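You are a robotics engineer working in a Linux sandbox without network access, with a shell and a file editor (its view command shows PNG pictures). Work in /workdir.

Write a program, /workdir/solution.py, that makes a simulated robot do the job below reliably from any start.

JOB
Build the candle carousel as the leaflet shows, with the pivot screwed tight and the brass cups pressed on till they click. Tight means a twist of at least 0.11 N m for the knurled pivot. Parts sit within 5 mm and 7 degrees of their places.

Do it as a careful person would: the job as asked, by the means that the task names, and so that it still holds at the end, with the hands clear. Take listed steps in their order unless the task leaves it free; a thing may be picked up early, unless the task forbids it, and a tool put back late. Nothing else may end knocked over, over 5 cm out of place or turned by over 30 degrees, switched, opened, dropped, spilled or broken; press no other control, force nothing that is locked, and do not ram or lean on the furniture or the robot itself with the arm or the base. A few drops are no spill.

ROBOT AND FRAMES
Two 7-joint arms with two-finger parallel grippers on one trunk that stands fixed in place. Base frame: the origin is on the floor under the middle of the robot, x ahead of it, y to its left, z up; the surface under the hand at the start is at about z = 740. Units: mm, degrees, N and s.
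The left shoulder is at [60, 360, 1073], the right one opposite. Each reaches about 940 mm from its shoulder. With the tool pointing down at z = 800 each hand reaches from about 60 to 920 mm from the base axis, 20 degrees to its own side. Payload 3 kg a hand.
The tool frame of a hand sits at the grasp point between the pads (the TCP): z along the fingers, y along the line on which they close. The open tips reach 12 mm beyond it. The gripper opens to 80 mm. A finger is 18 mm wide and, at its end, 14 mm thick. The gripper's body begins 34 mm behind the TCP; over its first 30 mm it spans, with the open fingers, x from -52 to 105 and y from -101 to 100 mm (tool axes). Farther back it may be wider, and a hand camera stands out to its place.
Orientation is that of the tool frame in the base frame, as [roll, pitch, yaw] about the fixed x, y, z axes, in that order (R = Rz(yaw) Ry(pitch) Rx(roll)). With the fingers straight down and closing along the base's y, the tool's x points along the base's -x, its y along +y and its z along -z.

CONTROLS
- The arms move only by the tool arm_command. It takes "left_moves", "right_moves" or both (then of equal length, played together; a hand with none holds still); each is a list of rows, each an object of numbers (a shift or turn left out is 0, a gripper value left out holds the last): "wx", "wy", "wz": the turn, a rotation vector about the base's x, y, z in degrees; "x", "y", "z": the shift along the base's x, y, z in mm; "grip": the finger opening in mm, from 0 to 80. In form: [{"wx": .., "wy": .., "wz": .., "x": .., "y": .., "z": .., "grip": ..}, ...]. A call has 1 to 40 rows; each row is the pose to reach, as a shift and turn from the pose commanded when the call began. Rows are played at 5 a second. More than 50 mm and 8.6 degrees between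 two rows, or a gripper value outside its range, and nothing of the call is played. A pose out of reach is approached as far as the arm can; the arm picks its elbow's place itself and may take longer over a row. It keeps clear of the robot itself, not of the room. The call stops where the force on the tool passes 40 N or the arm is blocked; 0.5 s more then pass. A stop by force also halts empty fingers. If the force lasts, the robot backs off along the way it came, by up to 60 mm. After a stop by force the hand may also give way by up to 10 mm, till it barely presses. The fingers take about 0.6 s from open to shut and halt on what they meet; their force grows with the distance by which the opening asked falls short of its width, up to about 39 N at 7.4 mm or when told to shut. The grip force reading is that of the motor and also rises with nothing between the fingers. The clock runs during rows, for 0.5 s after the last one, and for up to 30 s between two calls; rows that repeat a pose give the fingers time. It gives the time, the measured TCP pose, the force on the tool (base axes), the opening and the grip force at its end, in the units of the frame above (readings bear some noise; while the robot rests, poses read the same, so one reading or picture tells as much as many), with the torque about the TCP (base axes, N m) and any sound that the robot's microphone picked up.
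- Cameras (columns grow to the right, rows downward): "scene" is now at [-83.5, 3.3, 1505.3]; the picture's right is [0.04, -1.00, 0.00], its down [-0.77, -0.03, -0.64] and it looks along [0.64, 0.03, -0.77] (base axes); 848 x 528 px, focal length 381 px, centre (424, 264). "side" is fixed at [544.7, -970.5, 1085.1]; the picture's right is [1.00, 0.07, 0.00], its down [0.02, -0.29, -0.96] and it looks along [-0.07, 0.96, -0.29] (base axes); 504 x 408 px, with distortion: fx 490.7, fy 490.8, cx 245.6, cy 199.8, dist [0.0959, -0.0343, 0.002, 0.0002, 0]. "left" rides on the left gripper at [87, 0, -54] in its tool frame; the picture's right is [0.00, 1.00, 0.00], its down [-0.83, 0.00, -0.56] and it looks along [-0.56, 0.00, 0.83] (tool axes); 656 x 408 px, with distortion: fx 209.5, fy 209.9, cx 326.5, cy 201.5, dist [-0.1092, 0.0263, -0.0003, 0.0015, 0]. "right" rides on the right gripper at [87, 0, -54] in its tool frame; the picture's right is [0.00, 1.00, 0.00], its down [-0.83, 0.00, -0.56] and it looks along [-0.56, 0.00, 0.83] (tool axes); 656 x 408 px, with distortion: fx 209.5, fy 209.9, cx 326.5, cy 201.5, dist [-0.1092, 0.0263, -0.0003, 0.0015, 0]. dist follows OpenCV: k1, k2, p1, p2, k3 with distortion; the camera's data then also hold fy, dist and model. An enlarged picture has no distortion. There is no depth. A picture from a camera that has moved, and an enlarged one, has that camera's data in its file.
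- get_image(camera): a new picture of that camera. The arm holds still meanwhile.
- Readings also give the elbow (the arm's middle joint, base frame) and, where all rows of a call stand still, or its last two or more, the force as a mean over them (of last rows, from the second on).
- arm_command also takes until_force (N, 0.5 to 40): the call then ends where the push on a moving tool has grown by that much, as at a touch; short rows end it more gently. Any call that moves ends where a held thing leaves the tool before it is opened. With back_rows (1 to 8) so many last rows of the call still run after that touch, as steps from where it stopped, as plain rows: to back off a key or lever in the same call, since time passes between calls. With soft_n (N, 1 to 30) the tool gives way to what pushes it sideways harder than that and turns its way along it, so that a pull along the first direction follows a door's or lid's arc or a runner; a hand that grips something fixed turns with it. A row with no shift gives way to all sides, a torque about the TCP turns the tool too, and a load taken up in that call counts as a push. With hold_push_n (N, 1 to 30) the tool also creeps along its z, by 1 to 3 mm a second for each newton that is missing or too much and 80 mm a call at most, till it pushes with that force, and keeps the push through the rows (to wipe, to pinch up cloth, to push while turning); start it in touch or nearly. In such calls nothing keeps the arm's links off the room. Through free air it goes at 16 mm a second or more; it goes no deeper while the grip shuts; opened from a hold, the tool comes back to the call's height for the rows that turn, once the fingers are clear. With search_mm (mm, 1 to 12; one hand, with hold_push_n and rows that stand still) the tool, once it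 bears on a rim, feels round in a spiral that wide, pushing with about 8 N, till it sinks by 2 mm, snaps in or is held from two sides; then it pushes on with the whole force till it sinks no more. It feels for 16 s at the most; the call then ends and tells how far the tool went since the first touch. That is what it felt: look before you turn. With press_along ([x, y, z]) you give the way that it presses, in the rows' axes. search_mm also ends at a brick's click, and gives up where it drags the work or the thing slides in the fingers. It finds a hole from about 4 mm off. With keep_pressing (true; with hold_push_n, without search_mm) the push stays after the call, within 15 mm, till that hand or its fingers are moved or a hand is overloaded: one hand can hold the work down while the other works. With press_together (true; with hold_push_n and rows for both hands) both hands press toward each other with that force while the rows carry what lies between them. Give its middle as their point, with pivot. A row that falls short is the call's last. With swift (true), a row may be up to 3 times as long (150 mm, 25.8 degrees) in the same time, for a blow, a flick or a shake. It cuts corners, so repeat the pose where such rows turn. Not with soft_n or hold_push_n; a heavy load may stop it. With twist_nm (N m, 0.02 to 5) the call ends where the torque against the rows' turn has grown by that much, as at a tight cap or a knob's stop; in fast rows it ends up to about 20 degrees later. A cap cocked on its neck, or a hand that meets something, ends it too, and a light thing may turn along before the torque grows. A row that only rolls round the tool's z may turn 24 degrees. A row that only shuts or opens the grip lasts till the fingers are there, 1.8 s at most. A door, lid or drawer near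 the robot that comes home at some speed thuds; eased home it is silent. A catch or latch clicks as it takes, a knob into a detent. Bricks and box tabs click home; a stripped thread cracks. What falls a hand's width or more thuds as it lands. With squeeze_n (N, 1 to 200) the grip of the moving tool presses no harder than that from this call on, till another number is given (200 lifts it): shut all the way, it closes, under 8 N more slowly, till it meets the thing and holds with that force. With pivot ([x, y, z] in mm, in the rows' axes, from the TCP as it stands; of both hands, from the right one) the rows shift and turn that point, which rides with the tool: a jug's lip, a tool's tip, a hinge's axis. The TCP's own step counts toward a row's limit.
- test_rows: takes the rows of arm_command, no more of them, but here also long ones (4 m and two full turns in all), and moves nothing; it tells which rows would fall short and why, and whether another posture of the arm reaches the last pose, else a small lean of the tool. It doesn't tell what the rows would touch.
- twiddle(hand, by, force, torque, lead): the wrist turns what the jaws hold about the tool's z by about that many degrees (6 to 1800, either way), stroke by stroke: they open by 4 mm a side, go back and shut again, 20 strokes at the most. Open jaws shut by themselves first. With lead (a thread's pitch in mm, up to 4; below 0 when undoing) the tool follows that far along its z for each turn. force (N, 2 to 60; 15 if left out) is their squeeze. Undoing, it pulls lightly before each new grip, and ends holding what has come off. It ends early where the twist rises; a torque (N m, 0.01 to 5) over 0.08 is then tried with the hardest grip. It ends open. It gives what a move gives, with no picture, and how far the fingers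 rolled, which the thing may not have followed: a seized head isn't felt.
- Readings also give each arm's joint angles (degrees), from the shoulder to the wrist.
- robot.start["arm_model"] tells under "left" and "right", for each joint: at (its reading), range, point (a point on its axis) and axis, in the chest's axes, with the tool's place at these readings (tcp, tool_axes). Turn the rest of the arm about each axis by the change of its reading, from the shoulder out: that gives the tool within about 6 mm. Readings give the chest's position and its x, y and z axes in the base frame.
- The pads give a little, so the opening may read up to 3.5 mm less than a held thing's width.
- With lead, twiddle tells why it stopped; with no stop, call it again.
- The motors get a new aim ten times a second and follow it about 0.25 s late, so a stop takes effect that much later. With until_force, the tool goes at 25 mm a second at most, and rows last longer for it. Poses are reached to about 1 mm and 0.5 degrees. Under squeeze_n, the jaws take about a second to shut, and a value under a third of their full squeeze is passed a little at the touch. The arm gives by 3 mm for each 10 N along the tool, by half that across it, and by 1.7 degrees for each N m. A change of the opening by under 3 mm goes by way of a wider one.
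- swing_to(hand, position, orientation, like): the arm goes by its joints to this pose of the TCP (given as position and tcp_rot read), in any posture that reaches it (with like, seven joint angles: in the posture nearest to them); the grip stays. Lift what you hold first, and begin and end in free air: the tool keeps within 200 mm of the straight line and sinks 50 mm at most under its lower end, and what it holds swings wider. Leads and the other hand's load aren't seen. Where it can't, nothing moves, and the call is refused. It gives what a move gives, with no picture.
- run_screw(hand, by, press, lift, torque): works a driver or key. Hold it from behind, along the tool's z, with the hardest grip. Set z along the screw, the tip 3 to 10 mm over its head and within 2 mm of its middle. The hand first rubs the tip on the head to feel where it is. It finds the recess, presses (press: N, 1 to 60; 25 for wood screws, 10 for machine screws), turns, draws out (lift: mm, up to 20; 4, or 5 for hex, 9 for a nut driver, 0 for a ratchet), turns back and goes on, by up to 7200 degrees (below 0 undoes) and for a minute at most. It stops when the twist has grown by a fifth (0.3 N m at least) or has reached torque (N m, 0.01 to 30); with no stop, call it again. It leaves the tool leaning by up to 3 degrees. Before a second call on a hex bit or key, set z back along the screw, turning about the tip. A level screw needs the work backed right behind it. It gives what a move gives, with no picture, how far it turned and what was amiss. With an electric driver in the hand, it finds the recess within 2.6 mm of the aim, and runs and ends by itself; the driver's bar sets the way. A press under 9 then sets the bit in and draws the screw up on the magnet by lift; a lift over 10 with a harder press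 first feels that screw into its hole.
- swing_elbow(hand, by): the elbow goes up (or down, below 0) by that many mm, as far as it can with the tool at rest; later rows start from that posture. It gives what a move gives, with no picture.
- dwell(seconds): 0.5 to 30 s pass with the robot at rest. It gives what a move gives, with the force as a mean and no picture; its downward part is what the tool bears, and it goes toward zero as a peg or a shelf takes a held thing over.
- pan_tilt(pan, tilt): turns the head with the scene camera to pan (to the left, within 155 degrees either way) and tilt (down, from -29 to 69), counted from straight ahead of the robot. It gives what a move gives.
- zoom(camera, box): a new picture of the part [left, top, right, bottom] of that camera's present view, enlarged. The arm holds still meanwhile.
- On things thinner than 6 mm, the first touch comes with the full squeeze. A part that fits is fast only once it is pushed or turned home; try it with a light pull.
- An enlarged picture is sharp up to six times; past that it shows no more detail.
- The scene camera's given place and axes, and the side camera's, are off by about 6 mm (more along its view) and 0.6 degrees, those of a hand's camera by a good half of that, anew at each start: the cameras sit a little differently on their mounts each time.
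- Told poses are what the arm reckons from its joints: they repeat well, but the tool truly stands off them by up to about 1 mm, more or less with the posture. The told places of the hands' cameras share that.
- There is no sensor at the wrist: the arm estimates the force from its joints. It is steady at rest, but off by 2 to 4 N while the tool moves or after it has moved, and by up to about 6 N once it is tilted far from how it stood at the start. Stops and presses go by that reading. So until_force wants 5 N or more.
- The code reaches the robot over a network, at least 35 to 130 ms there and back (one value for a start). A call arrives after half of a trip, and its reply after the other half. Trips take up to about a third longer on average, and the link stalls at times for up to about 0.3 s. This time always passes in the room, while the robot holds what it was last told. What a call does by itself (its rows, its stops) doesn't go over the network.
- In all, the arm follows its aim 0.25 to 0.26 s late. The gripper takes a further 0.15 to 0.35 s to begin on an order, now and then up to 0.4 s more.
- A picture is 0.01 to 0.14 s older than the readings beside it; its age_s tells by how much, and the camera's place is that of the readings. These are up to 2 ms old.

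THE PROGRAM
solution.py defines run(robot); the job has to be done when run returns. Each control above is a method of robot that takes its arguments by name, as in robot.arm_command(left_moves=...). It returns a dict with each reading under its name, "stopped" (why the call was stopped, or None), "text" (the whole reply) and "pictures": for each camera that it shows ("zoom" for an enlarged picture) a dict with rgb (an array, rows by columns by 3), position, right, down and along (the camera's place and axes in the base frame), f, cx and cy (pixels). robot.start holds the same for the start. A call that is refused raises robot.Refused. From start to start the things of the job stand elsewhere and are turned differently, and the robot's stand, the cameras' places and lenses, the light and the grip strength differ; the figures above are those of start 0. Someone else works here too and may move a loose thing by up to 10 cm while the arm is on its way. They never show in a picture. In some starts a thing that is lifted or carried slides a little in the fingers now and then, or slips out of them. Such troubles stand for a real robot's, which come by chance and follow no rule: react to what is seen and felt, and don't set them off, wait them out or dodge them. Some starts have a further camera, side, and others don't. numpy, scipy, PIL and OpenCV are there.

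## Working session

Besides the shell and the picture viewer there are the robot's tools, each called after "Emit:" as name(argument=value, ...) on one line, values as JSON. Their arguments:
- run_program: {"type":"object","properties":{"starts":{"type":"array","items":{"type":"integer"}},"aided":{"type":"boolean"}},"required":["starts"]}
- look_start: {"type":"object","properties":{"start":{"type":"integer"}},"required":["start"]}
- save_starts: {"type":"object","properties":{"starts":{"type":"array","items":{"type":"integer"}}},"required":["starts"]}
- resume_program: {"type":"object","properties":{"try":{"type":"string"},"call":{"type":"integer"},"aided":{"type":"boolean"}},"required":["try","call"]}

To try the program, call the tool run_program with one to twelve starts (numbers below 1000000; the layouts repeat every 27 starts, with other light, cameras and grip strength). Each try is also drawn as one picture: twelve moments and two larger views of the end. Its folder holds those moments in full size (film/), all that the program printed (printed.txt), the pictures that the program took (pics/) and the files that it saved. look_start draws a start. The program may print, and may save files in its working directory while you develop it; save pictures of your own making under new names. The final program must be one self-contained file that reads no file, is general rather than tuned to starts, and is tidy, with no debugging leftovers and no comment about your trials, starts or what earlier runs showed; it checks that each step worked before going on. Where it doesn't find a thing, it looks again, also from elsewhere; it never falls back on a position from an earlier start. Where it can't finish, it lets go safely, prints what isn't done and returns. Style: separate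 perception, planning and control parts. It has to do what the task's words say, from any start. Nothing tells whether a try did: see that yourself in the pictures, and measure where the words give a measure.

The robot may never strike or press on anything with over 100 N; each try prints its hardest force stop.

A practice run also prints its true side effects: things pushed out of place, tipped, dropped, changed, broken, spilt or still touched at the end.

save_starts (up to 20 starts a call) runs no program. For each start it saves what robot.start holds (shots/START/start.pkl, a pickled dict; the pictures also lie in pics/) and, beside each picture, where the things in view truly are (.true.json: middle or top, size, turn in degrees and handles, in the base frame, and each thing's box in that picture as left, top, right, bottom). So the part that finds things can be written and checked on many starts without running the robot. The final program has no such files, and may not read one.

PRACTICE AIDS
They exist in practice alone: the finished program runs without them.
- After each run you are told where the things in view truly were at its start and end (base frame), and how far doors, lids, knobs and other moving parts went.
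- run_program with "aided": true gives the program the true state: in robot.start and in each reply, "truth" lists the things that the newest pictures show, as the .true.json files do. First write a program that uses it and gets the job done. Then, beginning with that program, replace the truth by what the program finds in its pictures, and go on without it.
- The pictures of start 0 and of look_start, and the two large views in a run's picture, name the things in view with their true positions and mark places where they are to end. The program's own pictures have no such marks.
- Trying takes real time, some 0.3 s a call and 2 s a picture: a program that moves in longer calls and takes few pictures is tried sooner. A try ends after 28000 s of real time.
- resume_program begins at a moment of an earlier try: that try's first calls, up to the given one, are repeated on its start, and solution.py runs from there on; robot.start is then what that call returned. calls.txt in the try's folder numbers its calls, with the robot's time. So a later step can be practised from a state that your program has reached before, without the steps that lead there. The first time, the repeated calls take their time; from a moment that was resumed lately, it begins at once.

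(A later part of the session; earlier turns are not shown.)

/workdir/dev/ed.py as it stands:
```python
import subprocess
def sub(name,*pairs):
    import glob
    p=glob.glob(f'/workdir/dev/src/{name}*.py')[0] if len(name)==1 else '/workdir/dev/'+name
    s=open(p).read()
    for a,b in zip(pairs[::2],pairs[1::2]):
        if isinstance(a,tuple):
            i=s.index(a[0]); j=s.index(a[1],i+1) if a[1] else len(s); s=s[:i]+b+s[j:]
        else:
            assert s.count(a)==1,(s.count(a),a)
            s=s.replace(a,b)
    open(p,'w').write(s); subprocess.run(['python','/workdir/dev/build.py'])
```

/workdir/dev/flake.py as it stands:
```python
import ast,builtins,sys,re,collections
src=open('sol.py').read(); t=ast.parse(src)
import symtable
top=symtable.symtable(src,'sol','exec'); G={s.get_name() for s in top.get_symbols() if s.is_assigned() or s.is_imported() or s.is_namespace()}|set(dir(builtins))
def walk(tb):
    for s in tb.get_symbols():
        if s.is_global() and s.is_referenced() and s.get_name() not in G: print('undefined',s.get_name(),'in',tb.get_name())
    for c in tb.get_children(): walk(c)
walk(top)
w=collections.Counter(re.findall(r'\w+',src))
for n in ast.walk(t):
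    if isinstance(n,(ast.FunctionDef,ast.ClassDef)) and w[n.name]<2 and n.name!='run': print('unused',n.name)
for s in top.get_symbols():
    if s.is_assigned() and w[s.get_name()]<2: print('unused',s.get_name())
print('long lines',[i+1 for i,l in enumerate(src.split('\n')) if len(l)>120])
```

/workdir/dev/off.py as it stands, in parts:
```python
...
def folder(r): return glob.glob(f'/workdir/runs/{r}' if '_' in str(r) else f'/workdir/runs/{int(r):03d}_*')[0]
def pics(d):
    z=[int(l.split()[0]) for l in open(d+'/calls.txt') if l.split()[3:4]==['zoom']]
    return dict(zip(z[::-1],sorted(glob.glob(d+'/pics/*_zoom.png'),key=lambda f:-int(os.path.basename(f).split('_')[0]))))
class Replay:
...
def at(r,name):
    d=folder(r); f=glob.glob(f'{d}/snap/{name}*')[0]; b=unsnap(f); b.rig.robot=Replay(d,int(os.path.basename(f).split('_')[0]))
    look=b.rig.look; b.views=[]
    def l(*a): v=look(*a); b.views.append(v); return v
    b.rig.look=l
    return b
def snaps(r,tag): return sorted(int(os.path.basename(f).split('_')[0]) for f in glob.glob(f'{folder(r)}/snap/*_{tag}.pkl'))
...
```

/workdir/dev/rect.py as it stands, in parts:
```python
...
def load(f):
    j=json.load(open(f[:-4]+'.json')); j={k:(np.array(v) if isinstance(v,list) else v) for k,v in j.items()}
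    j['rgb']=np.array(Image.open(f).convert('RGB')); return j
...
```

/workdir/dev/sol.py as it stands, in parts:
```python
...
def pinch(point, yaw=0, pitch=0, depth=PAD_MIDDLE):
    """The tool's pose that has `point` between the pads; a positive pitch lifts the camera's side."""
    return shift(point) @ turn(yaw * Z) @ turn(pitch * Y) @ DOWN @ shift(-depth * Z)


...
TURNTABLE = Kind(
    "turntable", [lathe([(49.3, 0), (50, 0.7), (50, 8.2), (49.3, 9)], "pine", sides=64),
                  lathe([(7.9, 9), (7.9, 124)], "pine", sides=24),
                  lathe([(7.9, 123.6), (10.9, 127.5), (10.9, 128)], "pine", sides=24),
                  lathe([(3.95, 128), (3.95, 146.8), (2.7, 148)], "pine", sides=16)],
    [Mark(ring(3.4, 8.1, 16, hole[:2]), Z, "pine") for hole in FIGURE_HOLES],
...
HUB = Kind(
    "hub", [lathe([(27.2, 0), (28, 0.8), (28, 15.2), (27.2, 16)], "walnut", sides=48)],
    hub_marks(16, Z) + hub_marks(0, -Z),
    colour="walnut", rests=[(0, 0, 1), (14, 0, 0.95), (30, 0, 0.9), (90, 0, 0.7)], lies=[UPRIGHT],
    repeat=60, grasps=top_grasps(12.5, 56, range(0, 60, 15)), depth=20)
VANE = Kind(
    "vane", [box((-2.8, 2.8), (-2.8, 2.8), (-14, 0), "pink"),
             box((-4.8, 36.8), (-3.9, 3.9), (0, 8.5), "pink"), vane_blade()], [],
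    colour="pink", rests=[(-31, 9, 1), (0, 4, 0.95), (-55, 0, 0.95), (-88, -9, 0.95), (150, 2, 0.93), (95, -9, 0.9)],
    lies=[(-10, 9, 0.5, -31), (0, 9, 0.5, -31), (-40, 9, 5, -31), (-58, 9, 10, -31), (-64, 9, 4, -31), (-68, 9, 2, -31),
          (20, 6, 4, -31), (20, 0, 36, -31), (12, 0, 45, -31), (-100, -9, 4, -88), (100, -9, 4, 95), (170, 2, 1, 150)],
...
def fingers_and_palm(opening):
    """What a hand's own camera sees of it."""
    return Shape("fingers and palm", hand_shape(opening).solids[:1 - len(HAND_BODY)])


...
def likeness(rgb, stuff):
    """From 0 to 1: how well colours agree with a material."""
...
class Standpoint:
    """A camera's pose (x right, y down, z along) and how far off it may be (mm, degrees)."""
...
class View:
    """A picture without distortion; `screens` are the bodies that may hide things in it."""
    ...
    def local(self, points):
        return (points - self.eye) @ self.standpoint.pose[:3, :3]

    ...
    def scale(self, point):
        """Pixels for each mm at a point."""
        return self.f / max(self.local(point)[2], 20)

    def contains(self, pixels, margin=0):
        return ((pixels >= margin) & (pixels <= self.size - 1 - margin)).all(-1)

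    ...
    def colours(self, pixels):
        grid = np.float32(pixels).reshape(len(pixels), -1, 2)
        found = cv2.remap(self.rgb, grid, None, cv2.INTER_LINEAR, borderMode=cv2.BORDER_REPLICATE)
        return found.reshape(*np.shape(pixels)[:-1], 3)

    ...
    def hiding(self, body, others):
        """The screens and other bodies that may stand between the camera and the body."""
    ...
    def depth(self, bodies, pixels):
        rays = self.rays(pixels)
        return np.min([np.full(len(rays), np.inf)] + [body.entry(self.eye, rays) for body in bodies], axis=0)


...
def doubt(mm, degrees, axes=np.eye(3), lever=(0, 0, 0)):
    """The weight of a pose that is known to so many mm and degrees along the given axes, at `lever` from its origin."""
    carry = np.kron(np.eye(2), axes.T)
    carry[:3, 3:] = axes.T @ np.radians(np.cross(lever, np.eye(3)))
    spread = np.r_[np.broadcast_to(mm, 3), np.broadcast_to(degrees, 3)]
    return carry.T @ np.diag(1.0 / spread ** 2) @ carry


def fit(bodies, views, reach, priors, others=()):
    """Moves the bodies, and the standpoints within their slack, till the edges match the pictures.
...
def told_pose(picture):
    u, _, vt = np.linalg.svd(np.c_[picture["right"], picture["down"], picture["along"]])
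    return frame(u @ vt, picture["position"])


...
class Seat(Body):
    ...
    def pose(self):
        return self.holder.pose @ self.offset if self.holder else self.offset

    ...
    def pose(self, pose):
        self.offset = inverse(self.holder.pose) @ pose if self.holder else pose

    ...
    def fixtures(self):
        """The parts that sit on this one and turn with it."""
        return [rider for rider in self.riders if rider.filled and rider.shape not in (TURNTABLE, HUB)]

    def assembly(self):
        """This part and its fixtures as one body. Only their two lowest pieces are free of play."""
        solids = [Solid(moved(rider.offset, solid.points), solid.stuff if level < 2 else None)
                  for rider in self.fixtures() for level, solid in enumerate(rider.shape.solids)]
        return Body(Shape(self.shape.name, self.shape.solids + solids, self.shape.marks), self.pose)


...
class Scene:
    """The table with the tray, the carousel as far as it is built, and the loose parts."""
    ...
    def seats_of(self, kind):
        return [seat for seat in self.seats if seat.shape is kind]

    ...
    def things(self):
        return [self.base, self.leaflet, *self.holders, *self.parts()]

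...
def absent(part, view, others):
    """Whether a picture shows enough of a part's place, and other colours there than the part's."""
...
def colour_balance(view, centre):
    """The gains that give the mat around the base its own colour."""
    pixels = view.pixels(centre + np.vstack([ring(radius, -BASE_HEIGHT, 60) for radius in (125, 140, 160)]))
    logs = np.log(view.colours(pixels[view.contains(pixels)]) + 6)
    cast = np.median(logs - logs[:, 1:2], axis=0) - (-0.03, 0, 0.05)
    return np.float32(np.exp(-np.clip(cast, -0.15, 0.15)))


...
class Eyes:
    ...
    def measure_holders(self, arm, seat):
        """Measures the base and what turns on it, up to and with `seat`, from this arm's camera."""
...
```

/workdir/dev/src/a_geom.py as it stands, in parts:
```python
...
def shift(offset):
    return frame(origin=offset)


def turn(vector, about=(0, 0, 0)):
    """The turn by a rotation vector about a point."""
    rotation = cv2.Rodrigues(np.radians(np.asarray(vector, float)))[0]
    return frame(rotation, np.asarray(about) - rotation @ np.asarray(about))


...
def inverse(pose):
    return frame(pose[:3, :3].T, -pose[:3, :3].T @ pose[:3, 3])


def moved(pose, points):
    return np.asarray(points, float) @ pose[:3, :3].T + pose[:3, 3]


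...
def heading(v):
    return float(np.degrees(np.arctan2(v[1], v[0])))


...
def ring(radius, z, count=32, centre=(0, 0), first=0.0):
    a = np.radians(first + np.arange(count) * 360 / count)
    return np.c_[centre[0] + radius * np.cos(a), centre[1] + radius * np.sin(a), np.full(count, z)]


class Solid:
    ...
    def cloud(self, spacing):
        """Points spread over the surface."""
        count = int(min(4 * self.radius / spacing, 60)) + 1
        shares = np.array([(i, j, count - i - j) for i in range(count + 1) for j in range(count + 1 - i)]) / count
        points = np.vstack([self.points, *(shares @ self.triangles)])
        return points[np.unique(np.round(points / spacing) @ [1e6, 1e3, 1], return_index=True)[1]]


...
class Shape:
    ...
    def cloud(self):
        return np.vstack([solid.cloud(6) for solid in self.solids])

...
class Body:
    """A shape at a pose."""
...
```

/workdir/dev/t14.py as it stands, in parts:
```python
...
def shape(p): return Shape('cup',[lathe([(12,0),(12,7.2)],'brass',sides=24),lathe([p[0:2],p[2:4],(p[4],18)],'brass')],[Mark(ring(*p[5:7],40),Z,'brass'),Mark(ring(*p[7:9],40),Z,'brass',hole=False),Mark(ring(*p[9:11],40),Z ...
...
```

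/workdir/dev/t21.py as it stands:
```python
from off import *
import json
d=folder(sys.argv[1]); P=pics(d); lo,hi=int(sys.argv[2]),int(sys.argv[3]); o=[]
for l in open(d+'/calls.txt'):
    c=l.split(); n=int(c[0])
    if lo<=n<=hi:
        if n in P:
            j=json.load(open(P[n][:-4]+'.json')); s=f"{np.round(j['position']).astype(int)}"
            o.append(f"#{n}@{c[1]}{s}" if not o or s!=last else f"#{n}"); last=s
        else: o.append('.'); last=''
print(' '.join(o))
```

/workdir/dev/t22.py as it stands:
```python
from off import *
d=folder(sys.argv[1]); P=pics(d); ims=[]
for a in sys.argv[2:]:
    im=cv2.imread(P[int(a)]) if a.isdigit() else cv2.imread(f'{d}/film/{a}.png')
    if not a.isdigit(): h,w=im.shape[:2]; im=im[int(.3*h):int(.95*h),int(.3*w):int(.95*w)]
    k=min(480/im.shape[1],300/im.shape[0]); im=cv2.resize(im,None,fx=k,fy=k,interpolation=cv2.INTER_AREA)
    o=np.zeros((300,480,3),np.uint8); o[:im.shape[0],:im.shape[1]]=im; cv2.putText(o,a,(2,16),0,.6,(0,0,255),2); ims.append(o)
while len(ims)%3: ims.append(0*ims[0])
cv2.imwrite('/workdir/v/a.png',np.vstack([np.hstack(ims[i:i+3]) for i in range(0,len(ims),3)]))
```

View /workdir/v/a.png

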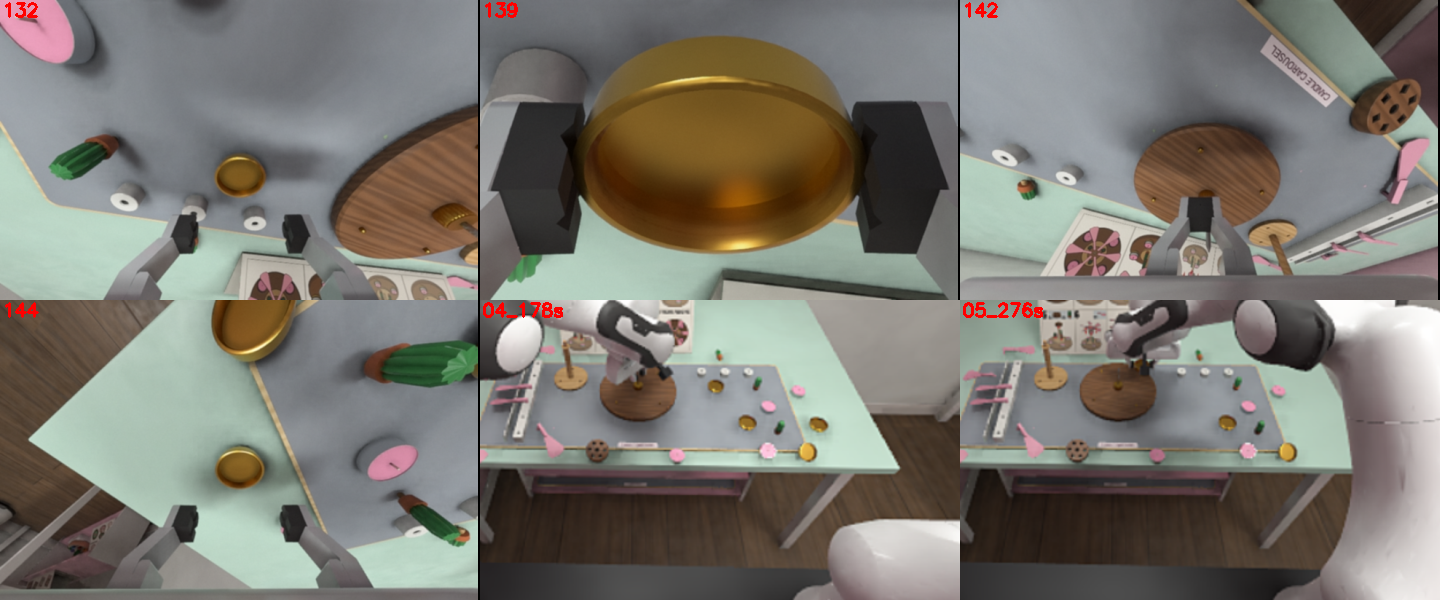

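```bash
cd /workdir/dev; python t21.py 035_start804116 700 815; grep -h -B14 "or its seat has moved" /workdir/runs/0{29,31}*/log.txt | cut -c1-130 | tail -45
```

```text
#700@943.9[ 645   16 1016] #701 #702 . . . . . . . . . . . #714@958.8[ 648   17 1050] #715 #716 #717 . #719@965.8[725 416 884] #720 . . . . . #726@973.8[726 412 874] . #728@978.7[ 576   64 1028] #729@978.8[ 576   64 1027] #730 #731 . #733@981.4[ 575   63 1013] #734 #735 #736 #737 . #739@987.8[ 798   49 1028] #740 #741 #742 #743 . #745@995.9[ 575   63 1029] #746 #747@996.2[ 575   62 1029] #748 . #750@998.7[ 574   62 1013] #751 #752 #753 #754 . . . . . . . . . #764@1035.3[574 270 865] #765 . #767@1042.8[456 149 891] #768 . . . . . #774@1051.9[452 137 881] . #776@1058.8[ 684   35 1029] #777 #778 #779 #780 . #782@1067.0[ 722  -34 1025] #783 #784 #785 . #787@1070.3[ 723  -36 1009] #788 #789 #790 . . . . . . . . . . . #802@1084.6[ 726  -36 1043] #803 #804 #805 . #807@1093.9[ 590   46 1111] #808 #809 #810 #811 #812 #813 #814 #815
1040s #741 c213  lower 20.5/13 20.8/7 False
1041s #743 c213  load vane w7.0 0.95 d [-0.4  0.  -1.8] [ 0.1 -4.  -0.1]
1041s #746 c215  holder hub [731.2 -59.4 910.2] t0.3 y-179.4 0.36/217 [  0.2  -0.1 127.7] Tz 0.02 7.0
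1045s #748 c215  load vane w7.0 0.94 d [ 0.  -0.  -0.1] [ 0.1 -0.1  0. ]
1045s #751 c217  holder hub [731.4 -58.9 910. ] t0.5 y179.9 0.43/212 [  0.6  -0.5 127.6] Tz -0.06 7.0
1051s #754 c217  lower 19.7/14 19.9/8 False
1052s #756 c217  load vane w7.0 0.95 d [-0.2  0.  -2.8] [ 0.1 -5.3 -0.1]
1052s #759 c220  holder hub [731.3 -59.3 910.1] t0.5 y-179.8 0.42/203 [  0.6  -0.4 127.6] Tz -0.14 7.0
1052s #759 c220 >> trying again: the vane or its seat has moved
--
1060s #767 c222  load vane w7.0 0.93 d [ 0.  -0.  -0.1] [ 0. -0.  0.]
1060s #770 c223  holder hub [731.6 -59.5 910.1] t0.4 y-179.2 0.52/222 [  0.5  -0.6 127.6] Tz -0.03 7.0
1066s #773 c223  lower 22.4/16 23.0/7 False
1067s #775 c223  load vane w7.0 0.91 d [-0.  -0.  -0.1] [ 0.  -0.3  0. ]
1067s #778 c225  holder hub [731.8 -58.8 910.3] t0.4 y-179.6 0.43/209 [  0.9  -0.8 127.6] Tz -0.03 7.0
1072s #781 c225  lower 21.7/17 22.1/8 False
1073s #783 c225  load vane w7.0 0.92 d [-0.  -0.  -0.2] [ 0.  -0.5  0. ]
1073s #786 c227  holder hub [730.8 -60.2 910.6] t0.1 y-179.0 0.22/235 [  0.3   0.4 128. ] Tz -0.11 7.0
1078s #789 c227  lower 21.7/18 22.1/10 False
1080s #791 c227  load vane w7.0 0.93 d [-0.  -0.  -0.2] [ 0.  -0.3  0. ]
1080s #794 c228  holder hub [731.5 -59.7 910.4] t0.1 y-179.7 0.30/218 [  0.4  -0.1 127.9] Tz -0.08 7.0
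1085s #797 c228  lower 21.7/20 22.1/12 False
1086s #799 c229  load vane w7.0 0.90 d [ 0.1 -0.  -0.1] [-0.  -0.2  0. ]
1086s #802 c230  holder hub [731.7 -59.  910. ] t0.5 y119.5 0.63/159 [  1.1  -0.9 127.5] Tz -0.15 7.0
1086s #802 c230 >> trying again: the vane or its seat has moved
--
926s #619 c198 plan vane 1 left cost 3.9 pick [824. 321. 762.] lean40 yaw171 1.8 put [596.  20. 938.] lean36 yaw-150 1.4 
936s #625 c198  load vane w7.7 0.96 d [-0.7 -0.  -0.1] [ 0.   1.9 -0.2]
941s #627 c198  load vane w7.7 0.95 d [ 0.3  0.  -0.5] [-0.1 -0.2  0. ]
941s #630 c201  holder hub [632.6  41.5 911.6] t0.2 y-119.6 0.86/478 [  0.1   0.2 128.1] Tz -0.02 7.7
945s #632 c201  load vane w7.7 0.92 d [ 0.1  0.  -0.1] [-0.   0.2 -0. ]
945s #635 c203  holder hub [632.6  41.4 911.2] t0.2 y-119.7 0.86/483 [  0.1   0.3 128. ] Tz -0.14 7.7
959s #645 c204  lower 15.3/0 12.7/1 10.3/1 4.0/3 1.5/3 -0.0/4 -1.5/3 -2.5/3 -2.4/1 False
960s #647 c204  load vane w7.7 0.92 d [ 0.8  0.  -1.9] [-0.   6.2  0. ]
960s #650 c209  holder hub [633.7  43.4 911.4] t0.9 y-119.5 0.32/450 [ -0.4   0.2 128. ] Tz 0.0 7.7
967s #652 c209  load vane w7.7 0.91 d [ 0.   0.  -0.1] [-0.   0.4  0. ]
967s #655 c211  holder hub [633.   43.4 911.4] t0.7 y-119.3 0.41/435 [ -0.6  -0.1 128. ] Tz 0.08 7.7
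980s #665 c211  lower 14.8/0 12.7/0 10.2/1 3.0/1 1.6/3 0.0/3 -1.2/4 -3.1/3 -2.9/1 False
982s #667 c211  load vane w7.7 0.87 d [ 1.8  0.  -1.3] [0.  2.5 0.1]
982s #670 c213  holder hub [632.8  42.6 911.4] t0.4 y-119.7 0.30/430 [ -1.3   0.2 127.9] Tz 0.03 7.7
982s #670 c213 >> trying again: the vane or its seat has moved
982s #671 c214  load vane w7.7 0.89 d [-1.2 -0.1 -0.9] [ 0.   3.4 -0.1]
989s #673 c215  load vane w7.7 0.90 d [-0.7  0.   0.7] [-0.  -0.3  0. ]
989s #676 c219  holder hub [632.8  41.6 910.9] t0.4 y-60.5 0.11/473 [  0.3   0.4 128. ] Tz -0.07 7.7
989s #676 c219 >> trying again: the vane or its seat has moved
```

```bash
cd /workdir/dev; python t22.py 035_start804116 726 731 736 742 748 754 764 779 785
```

```text
(no output)
```

View /workdir/v/a.png

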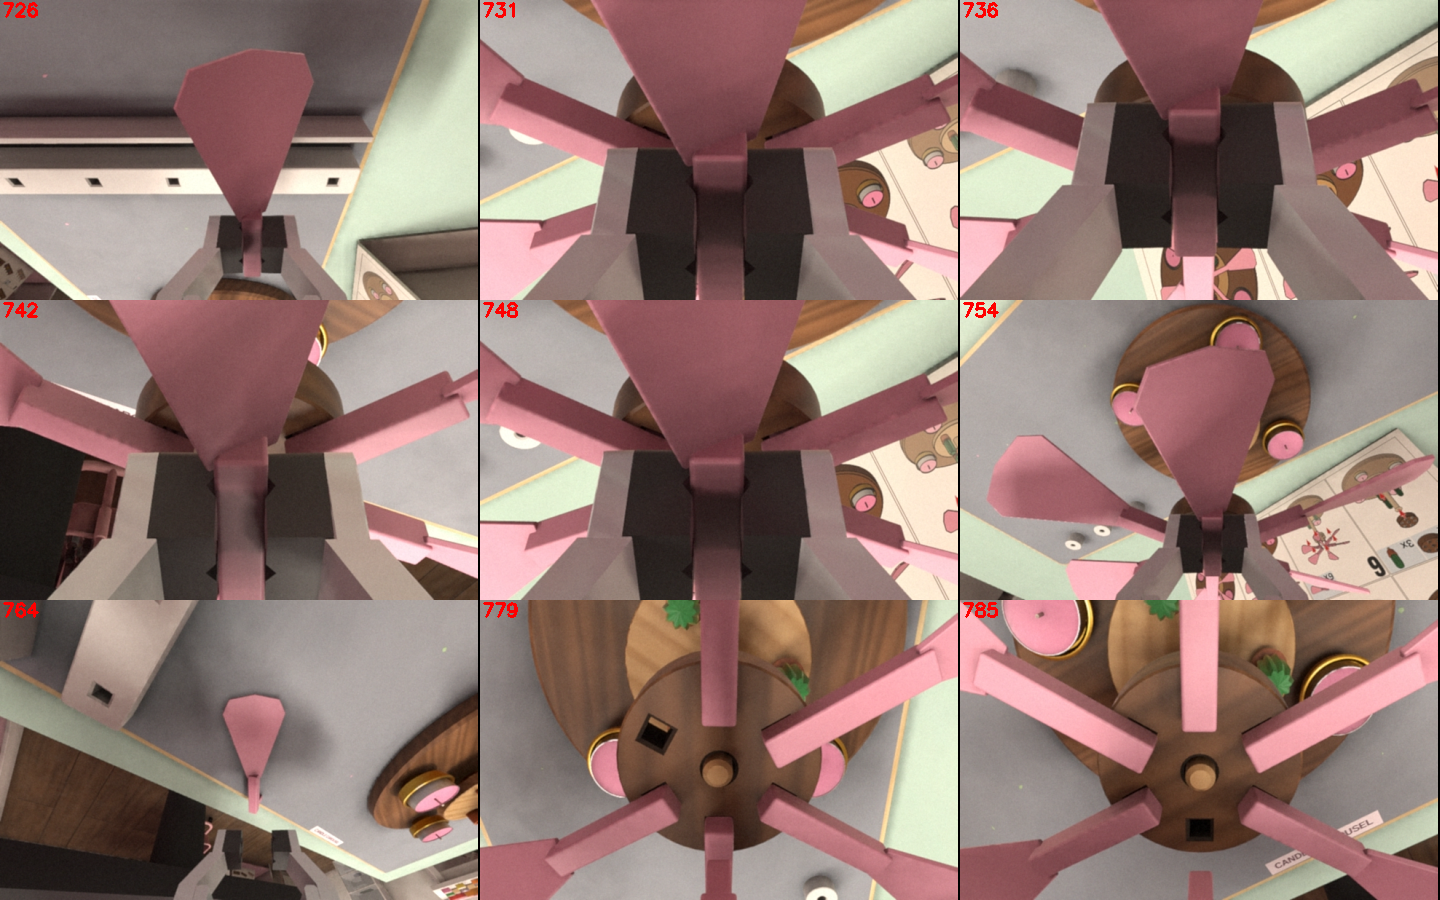

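```bash
cd /workdir/dev; cat > t23.py <<'E'
from off import *
def share(part, view, others, mm):
    likes=[]
    play=ring(mm*view.scale(part.centre),0,6)[:,:2]; play=np.vstack([[0,0],play/2,play])
    for solid in part.shape.solids:
        points = moved(part.pose, solid.centre + 0.7 * (solid.cloud(4) - solid.centre))
        pixels = view.pixels(points)
        shown = view.contains(pixels, 3) & (view.depth(view.hiding(part, others), pixels) > view.local(points)[:, 2])
        likes += list(likeness(view.colours(pixels[:,None]+play), solid.stuff).max(1)[shown])
    return np.mean(likes) if len(likes)>25 else np.nan
if __name__=='__main__':
  rows=[]
  for d in sorted(glob.glob(f'/workdir/runs/{sys.argv[1]}_*')):
    run=os.path.basename(d)
    for n in snaps(run,'holders')[::2]:
        b=at(run,f'{n}_holders'); arm,seat=b.eyes.args
        if seat.shape not in (HUB,TURNTABLE) or not seat.fixtures() or len(seat.fixtures())==360//seat.shape.repeat: continue
        keep=sol.absent; sol.absent=lambda *a:False
        try: b.eyes.measure_holders(arm,seat)
        except Exception: continue
        finally: sol.absent=keep
        v=b.views[-1]; others=b.scene.things()+([arm.carried] if arm.load else [])
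        for r in seat.riders:
            if r.shape is not HUB: rows.append((run,n,r.shape.name,r.filled,[share(r,v,others,mm) for mm in (0,2,3.5)]))
  pickle.dump(rows,open(f'abs{sys.argv[1]}.pkl','wb'))
E
(timeout 560 python t23.py 029 & timeout 560 python t23.py 031; wait)
python - <<'E'
import pickle,numpy as np
np.set_printoptions(precision=2,suppress=True)
R=pickle.load(open('abs029.pkl','rb'))+pickle.load(open('abs031.pkl','rb'))
for k in('vane','cactus'):
    for f in(True,False):
        a=np.array([r[4] for r in R if r[2]==k and r[3]==f and r[4][0]==r[4][0]]); print(k,f,len(a),'absent:',(a<.25).sum(0),np.percentile(a,[1,5,50,95,99],axis=0).T.round(2).tolist())
print([(r[0],r[1],np.round(r[4],2).tolist()) for r in R if r[3] and r[4][0]<.3][:14])
E
```

```text
vane True 515 absent: [6 6 6] [[0.09, 0.76, 1.0, 1.0, 1.0], [0.11, 0.94, 1.0, 1.0, 1.0], [0.13, 0.96, 1.0, 1.0, 1.0]]
vane False 418 absent: [394 354 331] [[0.0, 0.0, 0.0, 0.27, 0.4], [0.0, 0.0, 0.0, 0.49, 0.69], [0.0, 0.0, 0.0, 0.63, 0.87]]
cactus True 173 absent: [0 0 0] [[0.44, 0.47, 0.81, 0.94, 0.96], [0.69, 0.72, 0.97, 1.0, 1.0], [0.78, 0.81, 1.0, 1.0, 1.0]]
cactus False 169 absent: [168 161 147] [[0.0, 0.0, 0.01, 0.05, 0.17], [0.0, 0.0, 0.07, 0.24, 0.42], [0.0, 0.0, 0.13, 0.42, 0.63]]
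[('029_start4', 730, [0.0, 0.0, 0.009999999776482582]), ('029_start4', 743, [0.0, 0.0, 0.0]), ('029_start4', 756, [0.0, 0.0, 0.0]), ('029_start4', 767, [0.0, 0.0, 0.0]), ('029_start4', 783, [0.0, 0.0, 0.0]), ('029_start4', 799, [0.0, 0.0, 0.0])]
```

```bash
cd /workdir/dev; python t21.py 035_start804116 5 20; python t21.py 034_start331975 655 720; cat > t24.py <<'E'
from off import *
P=pics(folder('035_start804116')); V=lambda n,bal=(1,1,1):(lambda p:View(p,Standpoint(told_pose(p)),bal))(load(P[n]))
bal=colour_balance(V(8),np.array([683,-10,767.])); print(100*bal)
ims=[]
for n in(731,736,742):
    v=V(n,bal); l=likeness(v.rgb,'pink'); ims.append(np.vstack([cv2.resize(np.clip(x,0,255).astype(np.uint8),(400,250)) for x in(v.rgb,np.dstack([l*255]*3))]))
    h,w=l.shape; print(n,[v.rgb[int(y*h),int(x*w)].round().tolist() for x,y in((.5,.93),(.05,.82),(.8,.77),(.1,.4),(.5,.2))])
Image.fromarray(np.hstack(ims)).save('/workdir/v/a.png')
E
python t24.py
```

```text
#5@5.0[ -81   -6 1509] #6@5.1[ -81   -5 1509] . #8@10.5[ 585   44 1044] #9 #10 #11 . . . #15@21.4[ 591  -63 1024] #16 #17 #18 . #20@26.7[ -81   -6 1509]
#655@934.1[576 334 891] #656 . . . . . #662@943.2[578 314 885] . #664@951.3[ 581  -16 1034] #665 #666 #667 . #669@955.1[ 582  -10 1015] #670 #671 #672 #673 . #675@962.6[ 623  -82 1031] #676 #677 #678 . #680@966.7[ 627  -86 1008] #681 #682 #683 #684 . #686@976.6[ 538  -32 1023] #687 #688 #689 . #691@980.4[ 533  -29 1003] #692 #693 #694 . #696@983.2[531 -29 998] #697 #698 #699 . . . . . . . . . . . #711@998.5[ 519  -22 1030] #712 #713 #714 . #716@1006.4[348 297 907] #717 . . .
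[ 92.5 100.  107.5]
731 [[102.0, 73.0, 80.0], [235.0, 195.0, 218.0], [115.0, 74.0, 83.0], [213.0, 151.0, 172.0], [136.0, 87.0, 101.0]]
736 [[235.0, 207.0, 230.0], [235.0, 194.0, 219.0], [133.0, 120.0, 125.0], [115.0, 69.0, 81.0], [112.0, 72.0, 82.0]]
742 [[141.0, 107.0, 117.0], [24.0, 23.0, 22.0], [154.0, 104.0, 115.0], [170.0, 114.0, 131.0], [126.0, 83.0, 94.0]]
```

View /workdir/v/a.png

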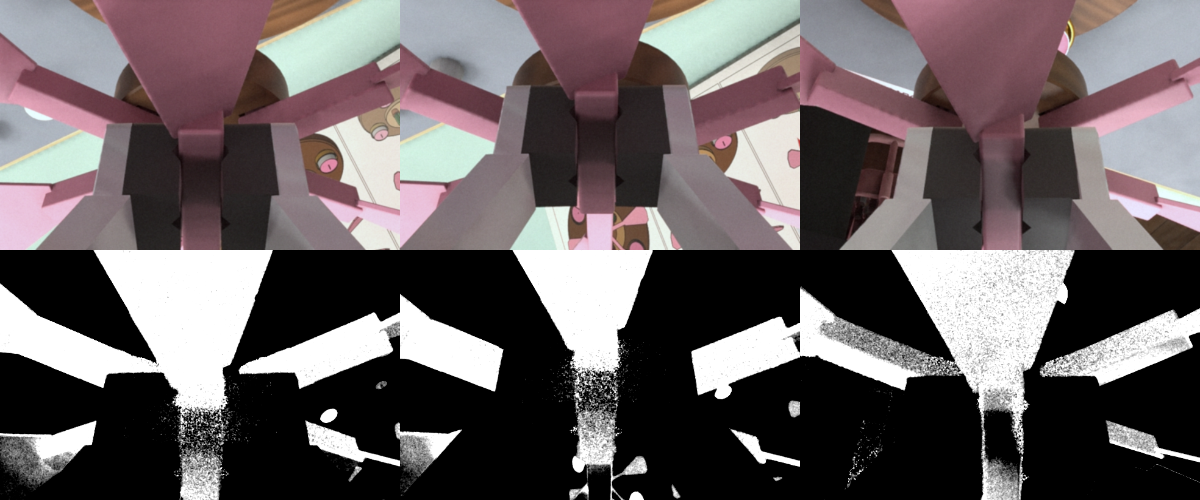

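```bash
cd /workdir/dev; sed -e "s/035_start804116/034_start331975/; s/683,-10,767./583,-60,767./; s/(731,736,742)/(667,672,683,694)/; s/(400,250)/(320,200)/" t24.py > t25.py; python t25.py | head -1
```

```text
[ 97.6 100.  102.9]
```

View /workdir/v/a.png

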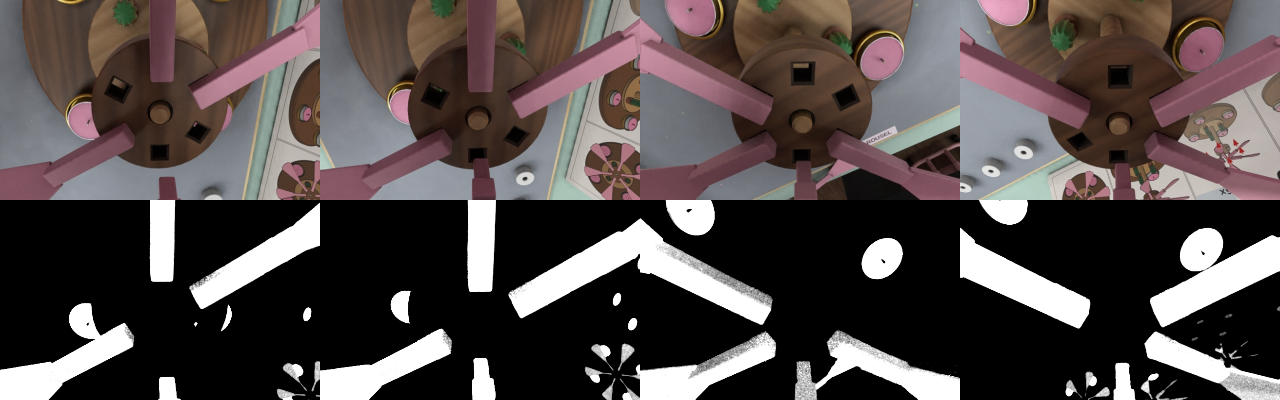

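```bash
cd /workdir/dev; cat > e1.py <<'E'
from ed import sub
sub('c','''        self.f, self.middle = picture["f"]''','''        self.white = 245 * np.float32(balance)   # from here on, colours are washed out
        self.f, self.middle = picture["f"]''')
sub('d',('''        shown = view.contains(pixels, 3) & (view.depth''','''    return len(likes) > 25'''),
'''        colours = view.colours(pixels)
        shown = view.contains(pixels, 3) & (colours < view.white).all(-1)
        shown &= view.depth(view.hiding(part, others), pixels) > view.local(points)[:, 2]
        likes += list(likeness(colours, solid.stuff)[shown])
''')
E
python e1.py; python flake.py
sed -e "s/\[share(r,v,others,mm) for mm in (0,2,3.5)\]/[share(r,v,others,0)<.25,sol.absent(r,v,others)]/" t23.py > t26.py
cat > t27.py <<'E'
from off import *
from t23 import share
P=pics(folder('035_start804116')); V=lambda n,bal=(1,1,1):(lambda p:View(p,Standpoint(told_pose(p)),bal))(load(P[n]))
bal=colour_balance(V(8),np.array([683,-10,767.]))
mount=at('031_start28','20_leaflet').rig.mounts['left']
for n in(731,736,753):
    v=V(n,bal); sc=Scene(shift((683,-9,767))); hub=sc.seats_of(HUB)[0]; hub.pose=hub.pose@turn(-3*Z)
    for s in sc.seats: s.filled=not(s.shape is VANE and abs(heading(s.pose[:3,0])-147)<9)
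    tool=v.standpoint.pose@inverse(mount); v.screens=[Body(fingers_and_palm(8),tool)]
    held=Body(VANE,tool@inverse(pinch((22,0,8),180)))
    b=hub.assembly(); fit([b],[v],5,[doubt(4,(.3,.3,2))],[held]); hub.pose=b.pose
    print(n,[(round(heading(s.pose[:3,0])),round(float(share(s,v,[held,*sc.things()],0)),2),bool(absent(s,v,[held,*sc.things()]))) for s in hub.fixtures()])
E
python t27.py
(timeout 540 python t26.py 029 & timeout 540 python t26.py 031; wait)
python - <<'E'
import pickle,numpy as np
R=pickle.load(open('abs029.pkl','rb'))+pickle.load(open('abs031.pkl','rb'))
for k in('vane','cactus'):
    for f in(True,False):
        a=np.array([r[4] for r in R if r[2]==k and r[3]==f]); print(k,'filled' if f else 'free',len(a),'read as absent, old/new:',a.sum(0))
E
```

```text
unused __post_init__
long lines []
731 [(27, 0.35, False), (87, 0.85, False), (-153, 0.87, False), (-93, 0.44, False), (-33, nan, False)]
736 [(27, 0.11, False), (87, 1.0, False), (-153, 1.0, False), (-93, 0.2, False), (-33, nan, False)]
753 [(27, 0.12, False), (87, 1.0, False), (-153, 1.0, False), (-93, 0.05, False), (-33, nan, False)]
vane filled 553 read as absent, old/new: [6 6]
vane free 539 read as absent, old/new: [394 391]
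cactus filled 177 read as absent, old/new: [0 0]
cactus free 171 read as absent, old/new: [168 168]
```

```bash
cd /workdir; cp dev/sol.py solution.py; cp dev/sol.py dev/final_v2.py; grep -n -i "open(\|pickle\|truth\|/workdir\|debug\|trial" solution.py; python - <<'E'
import random
s=random.SystemRandom().sample(range(100,1000000),7); print(s,[x%27 for x in s])
E
```

```text
[145056, 180597, 82880, 698847, 330956, 13608, 960412] [12, 21, 17, 6, 17, 0, 22]
```

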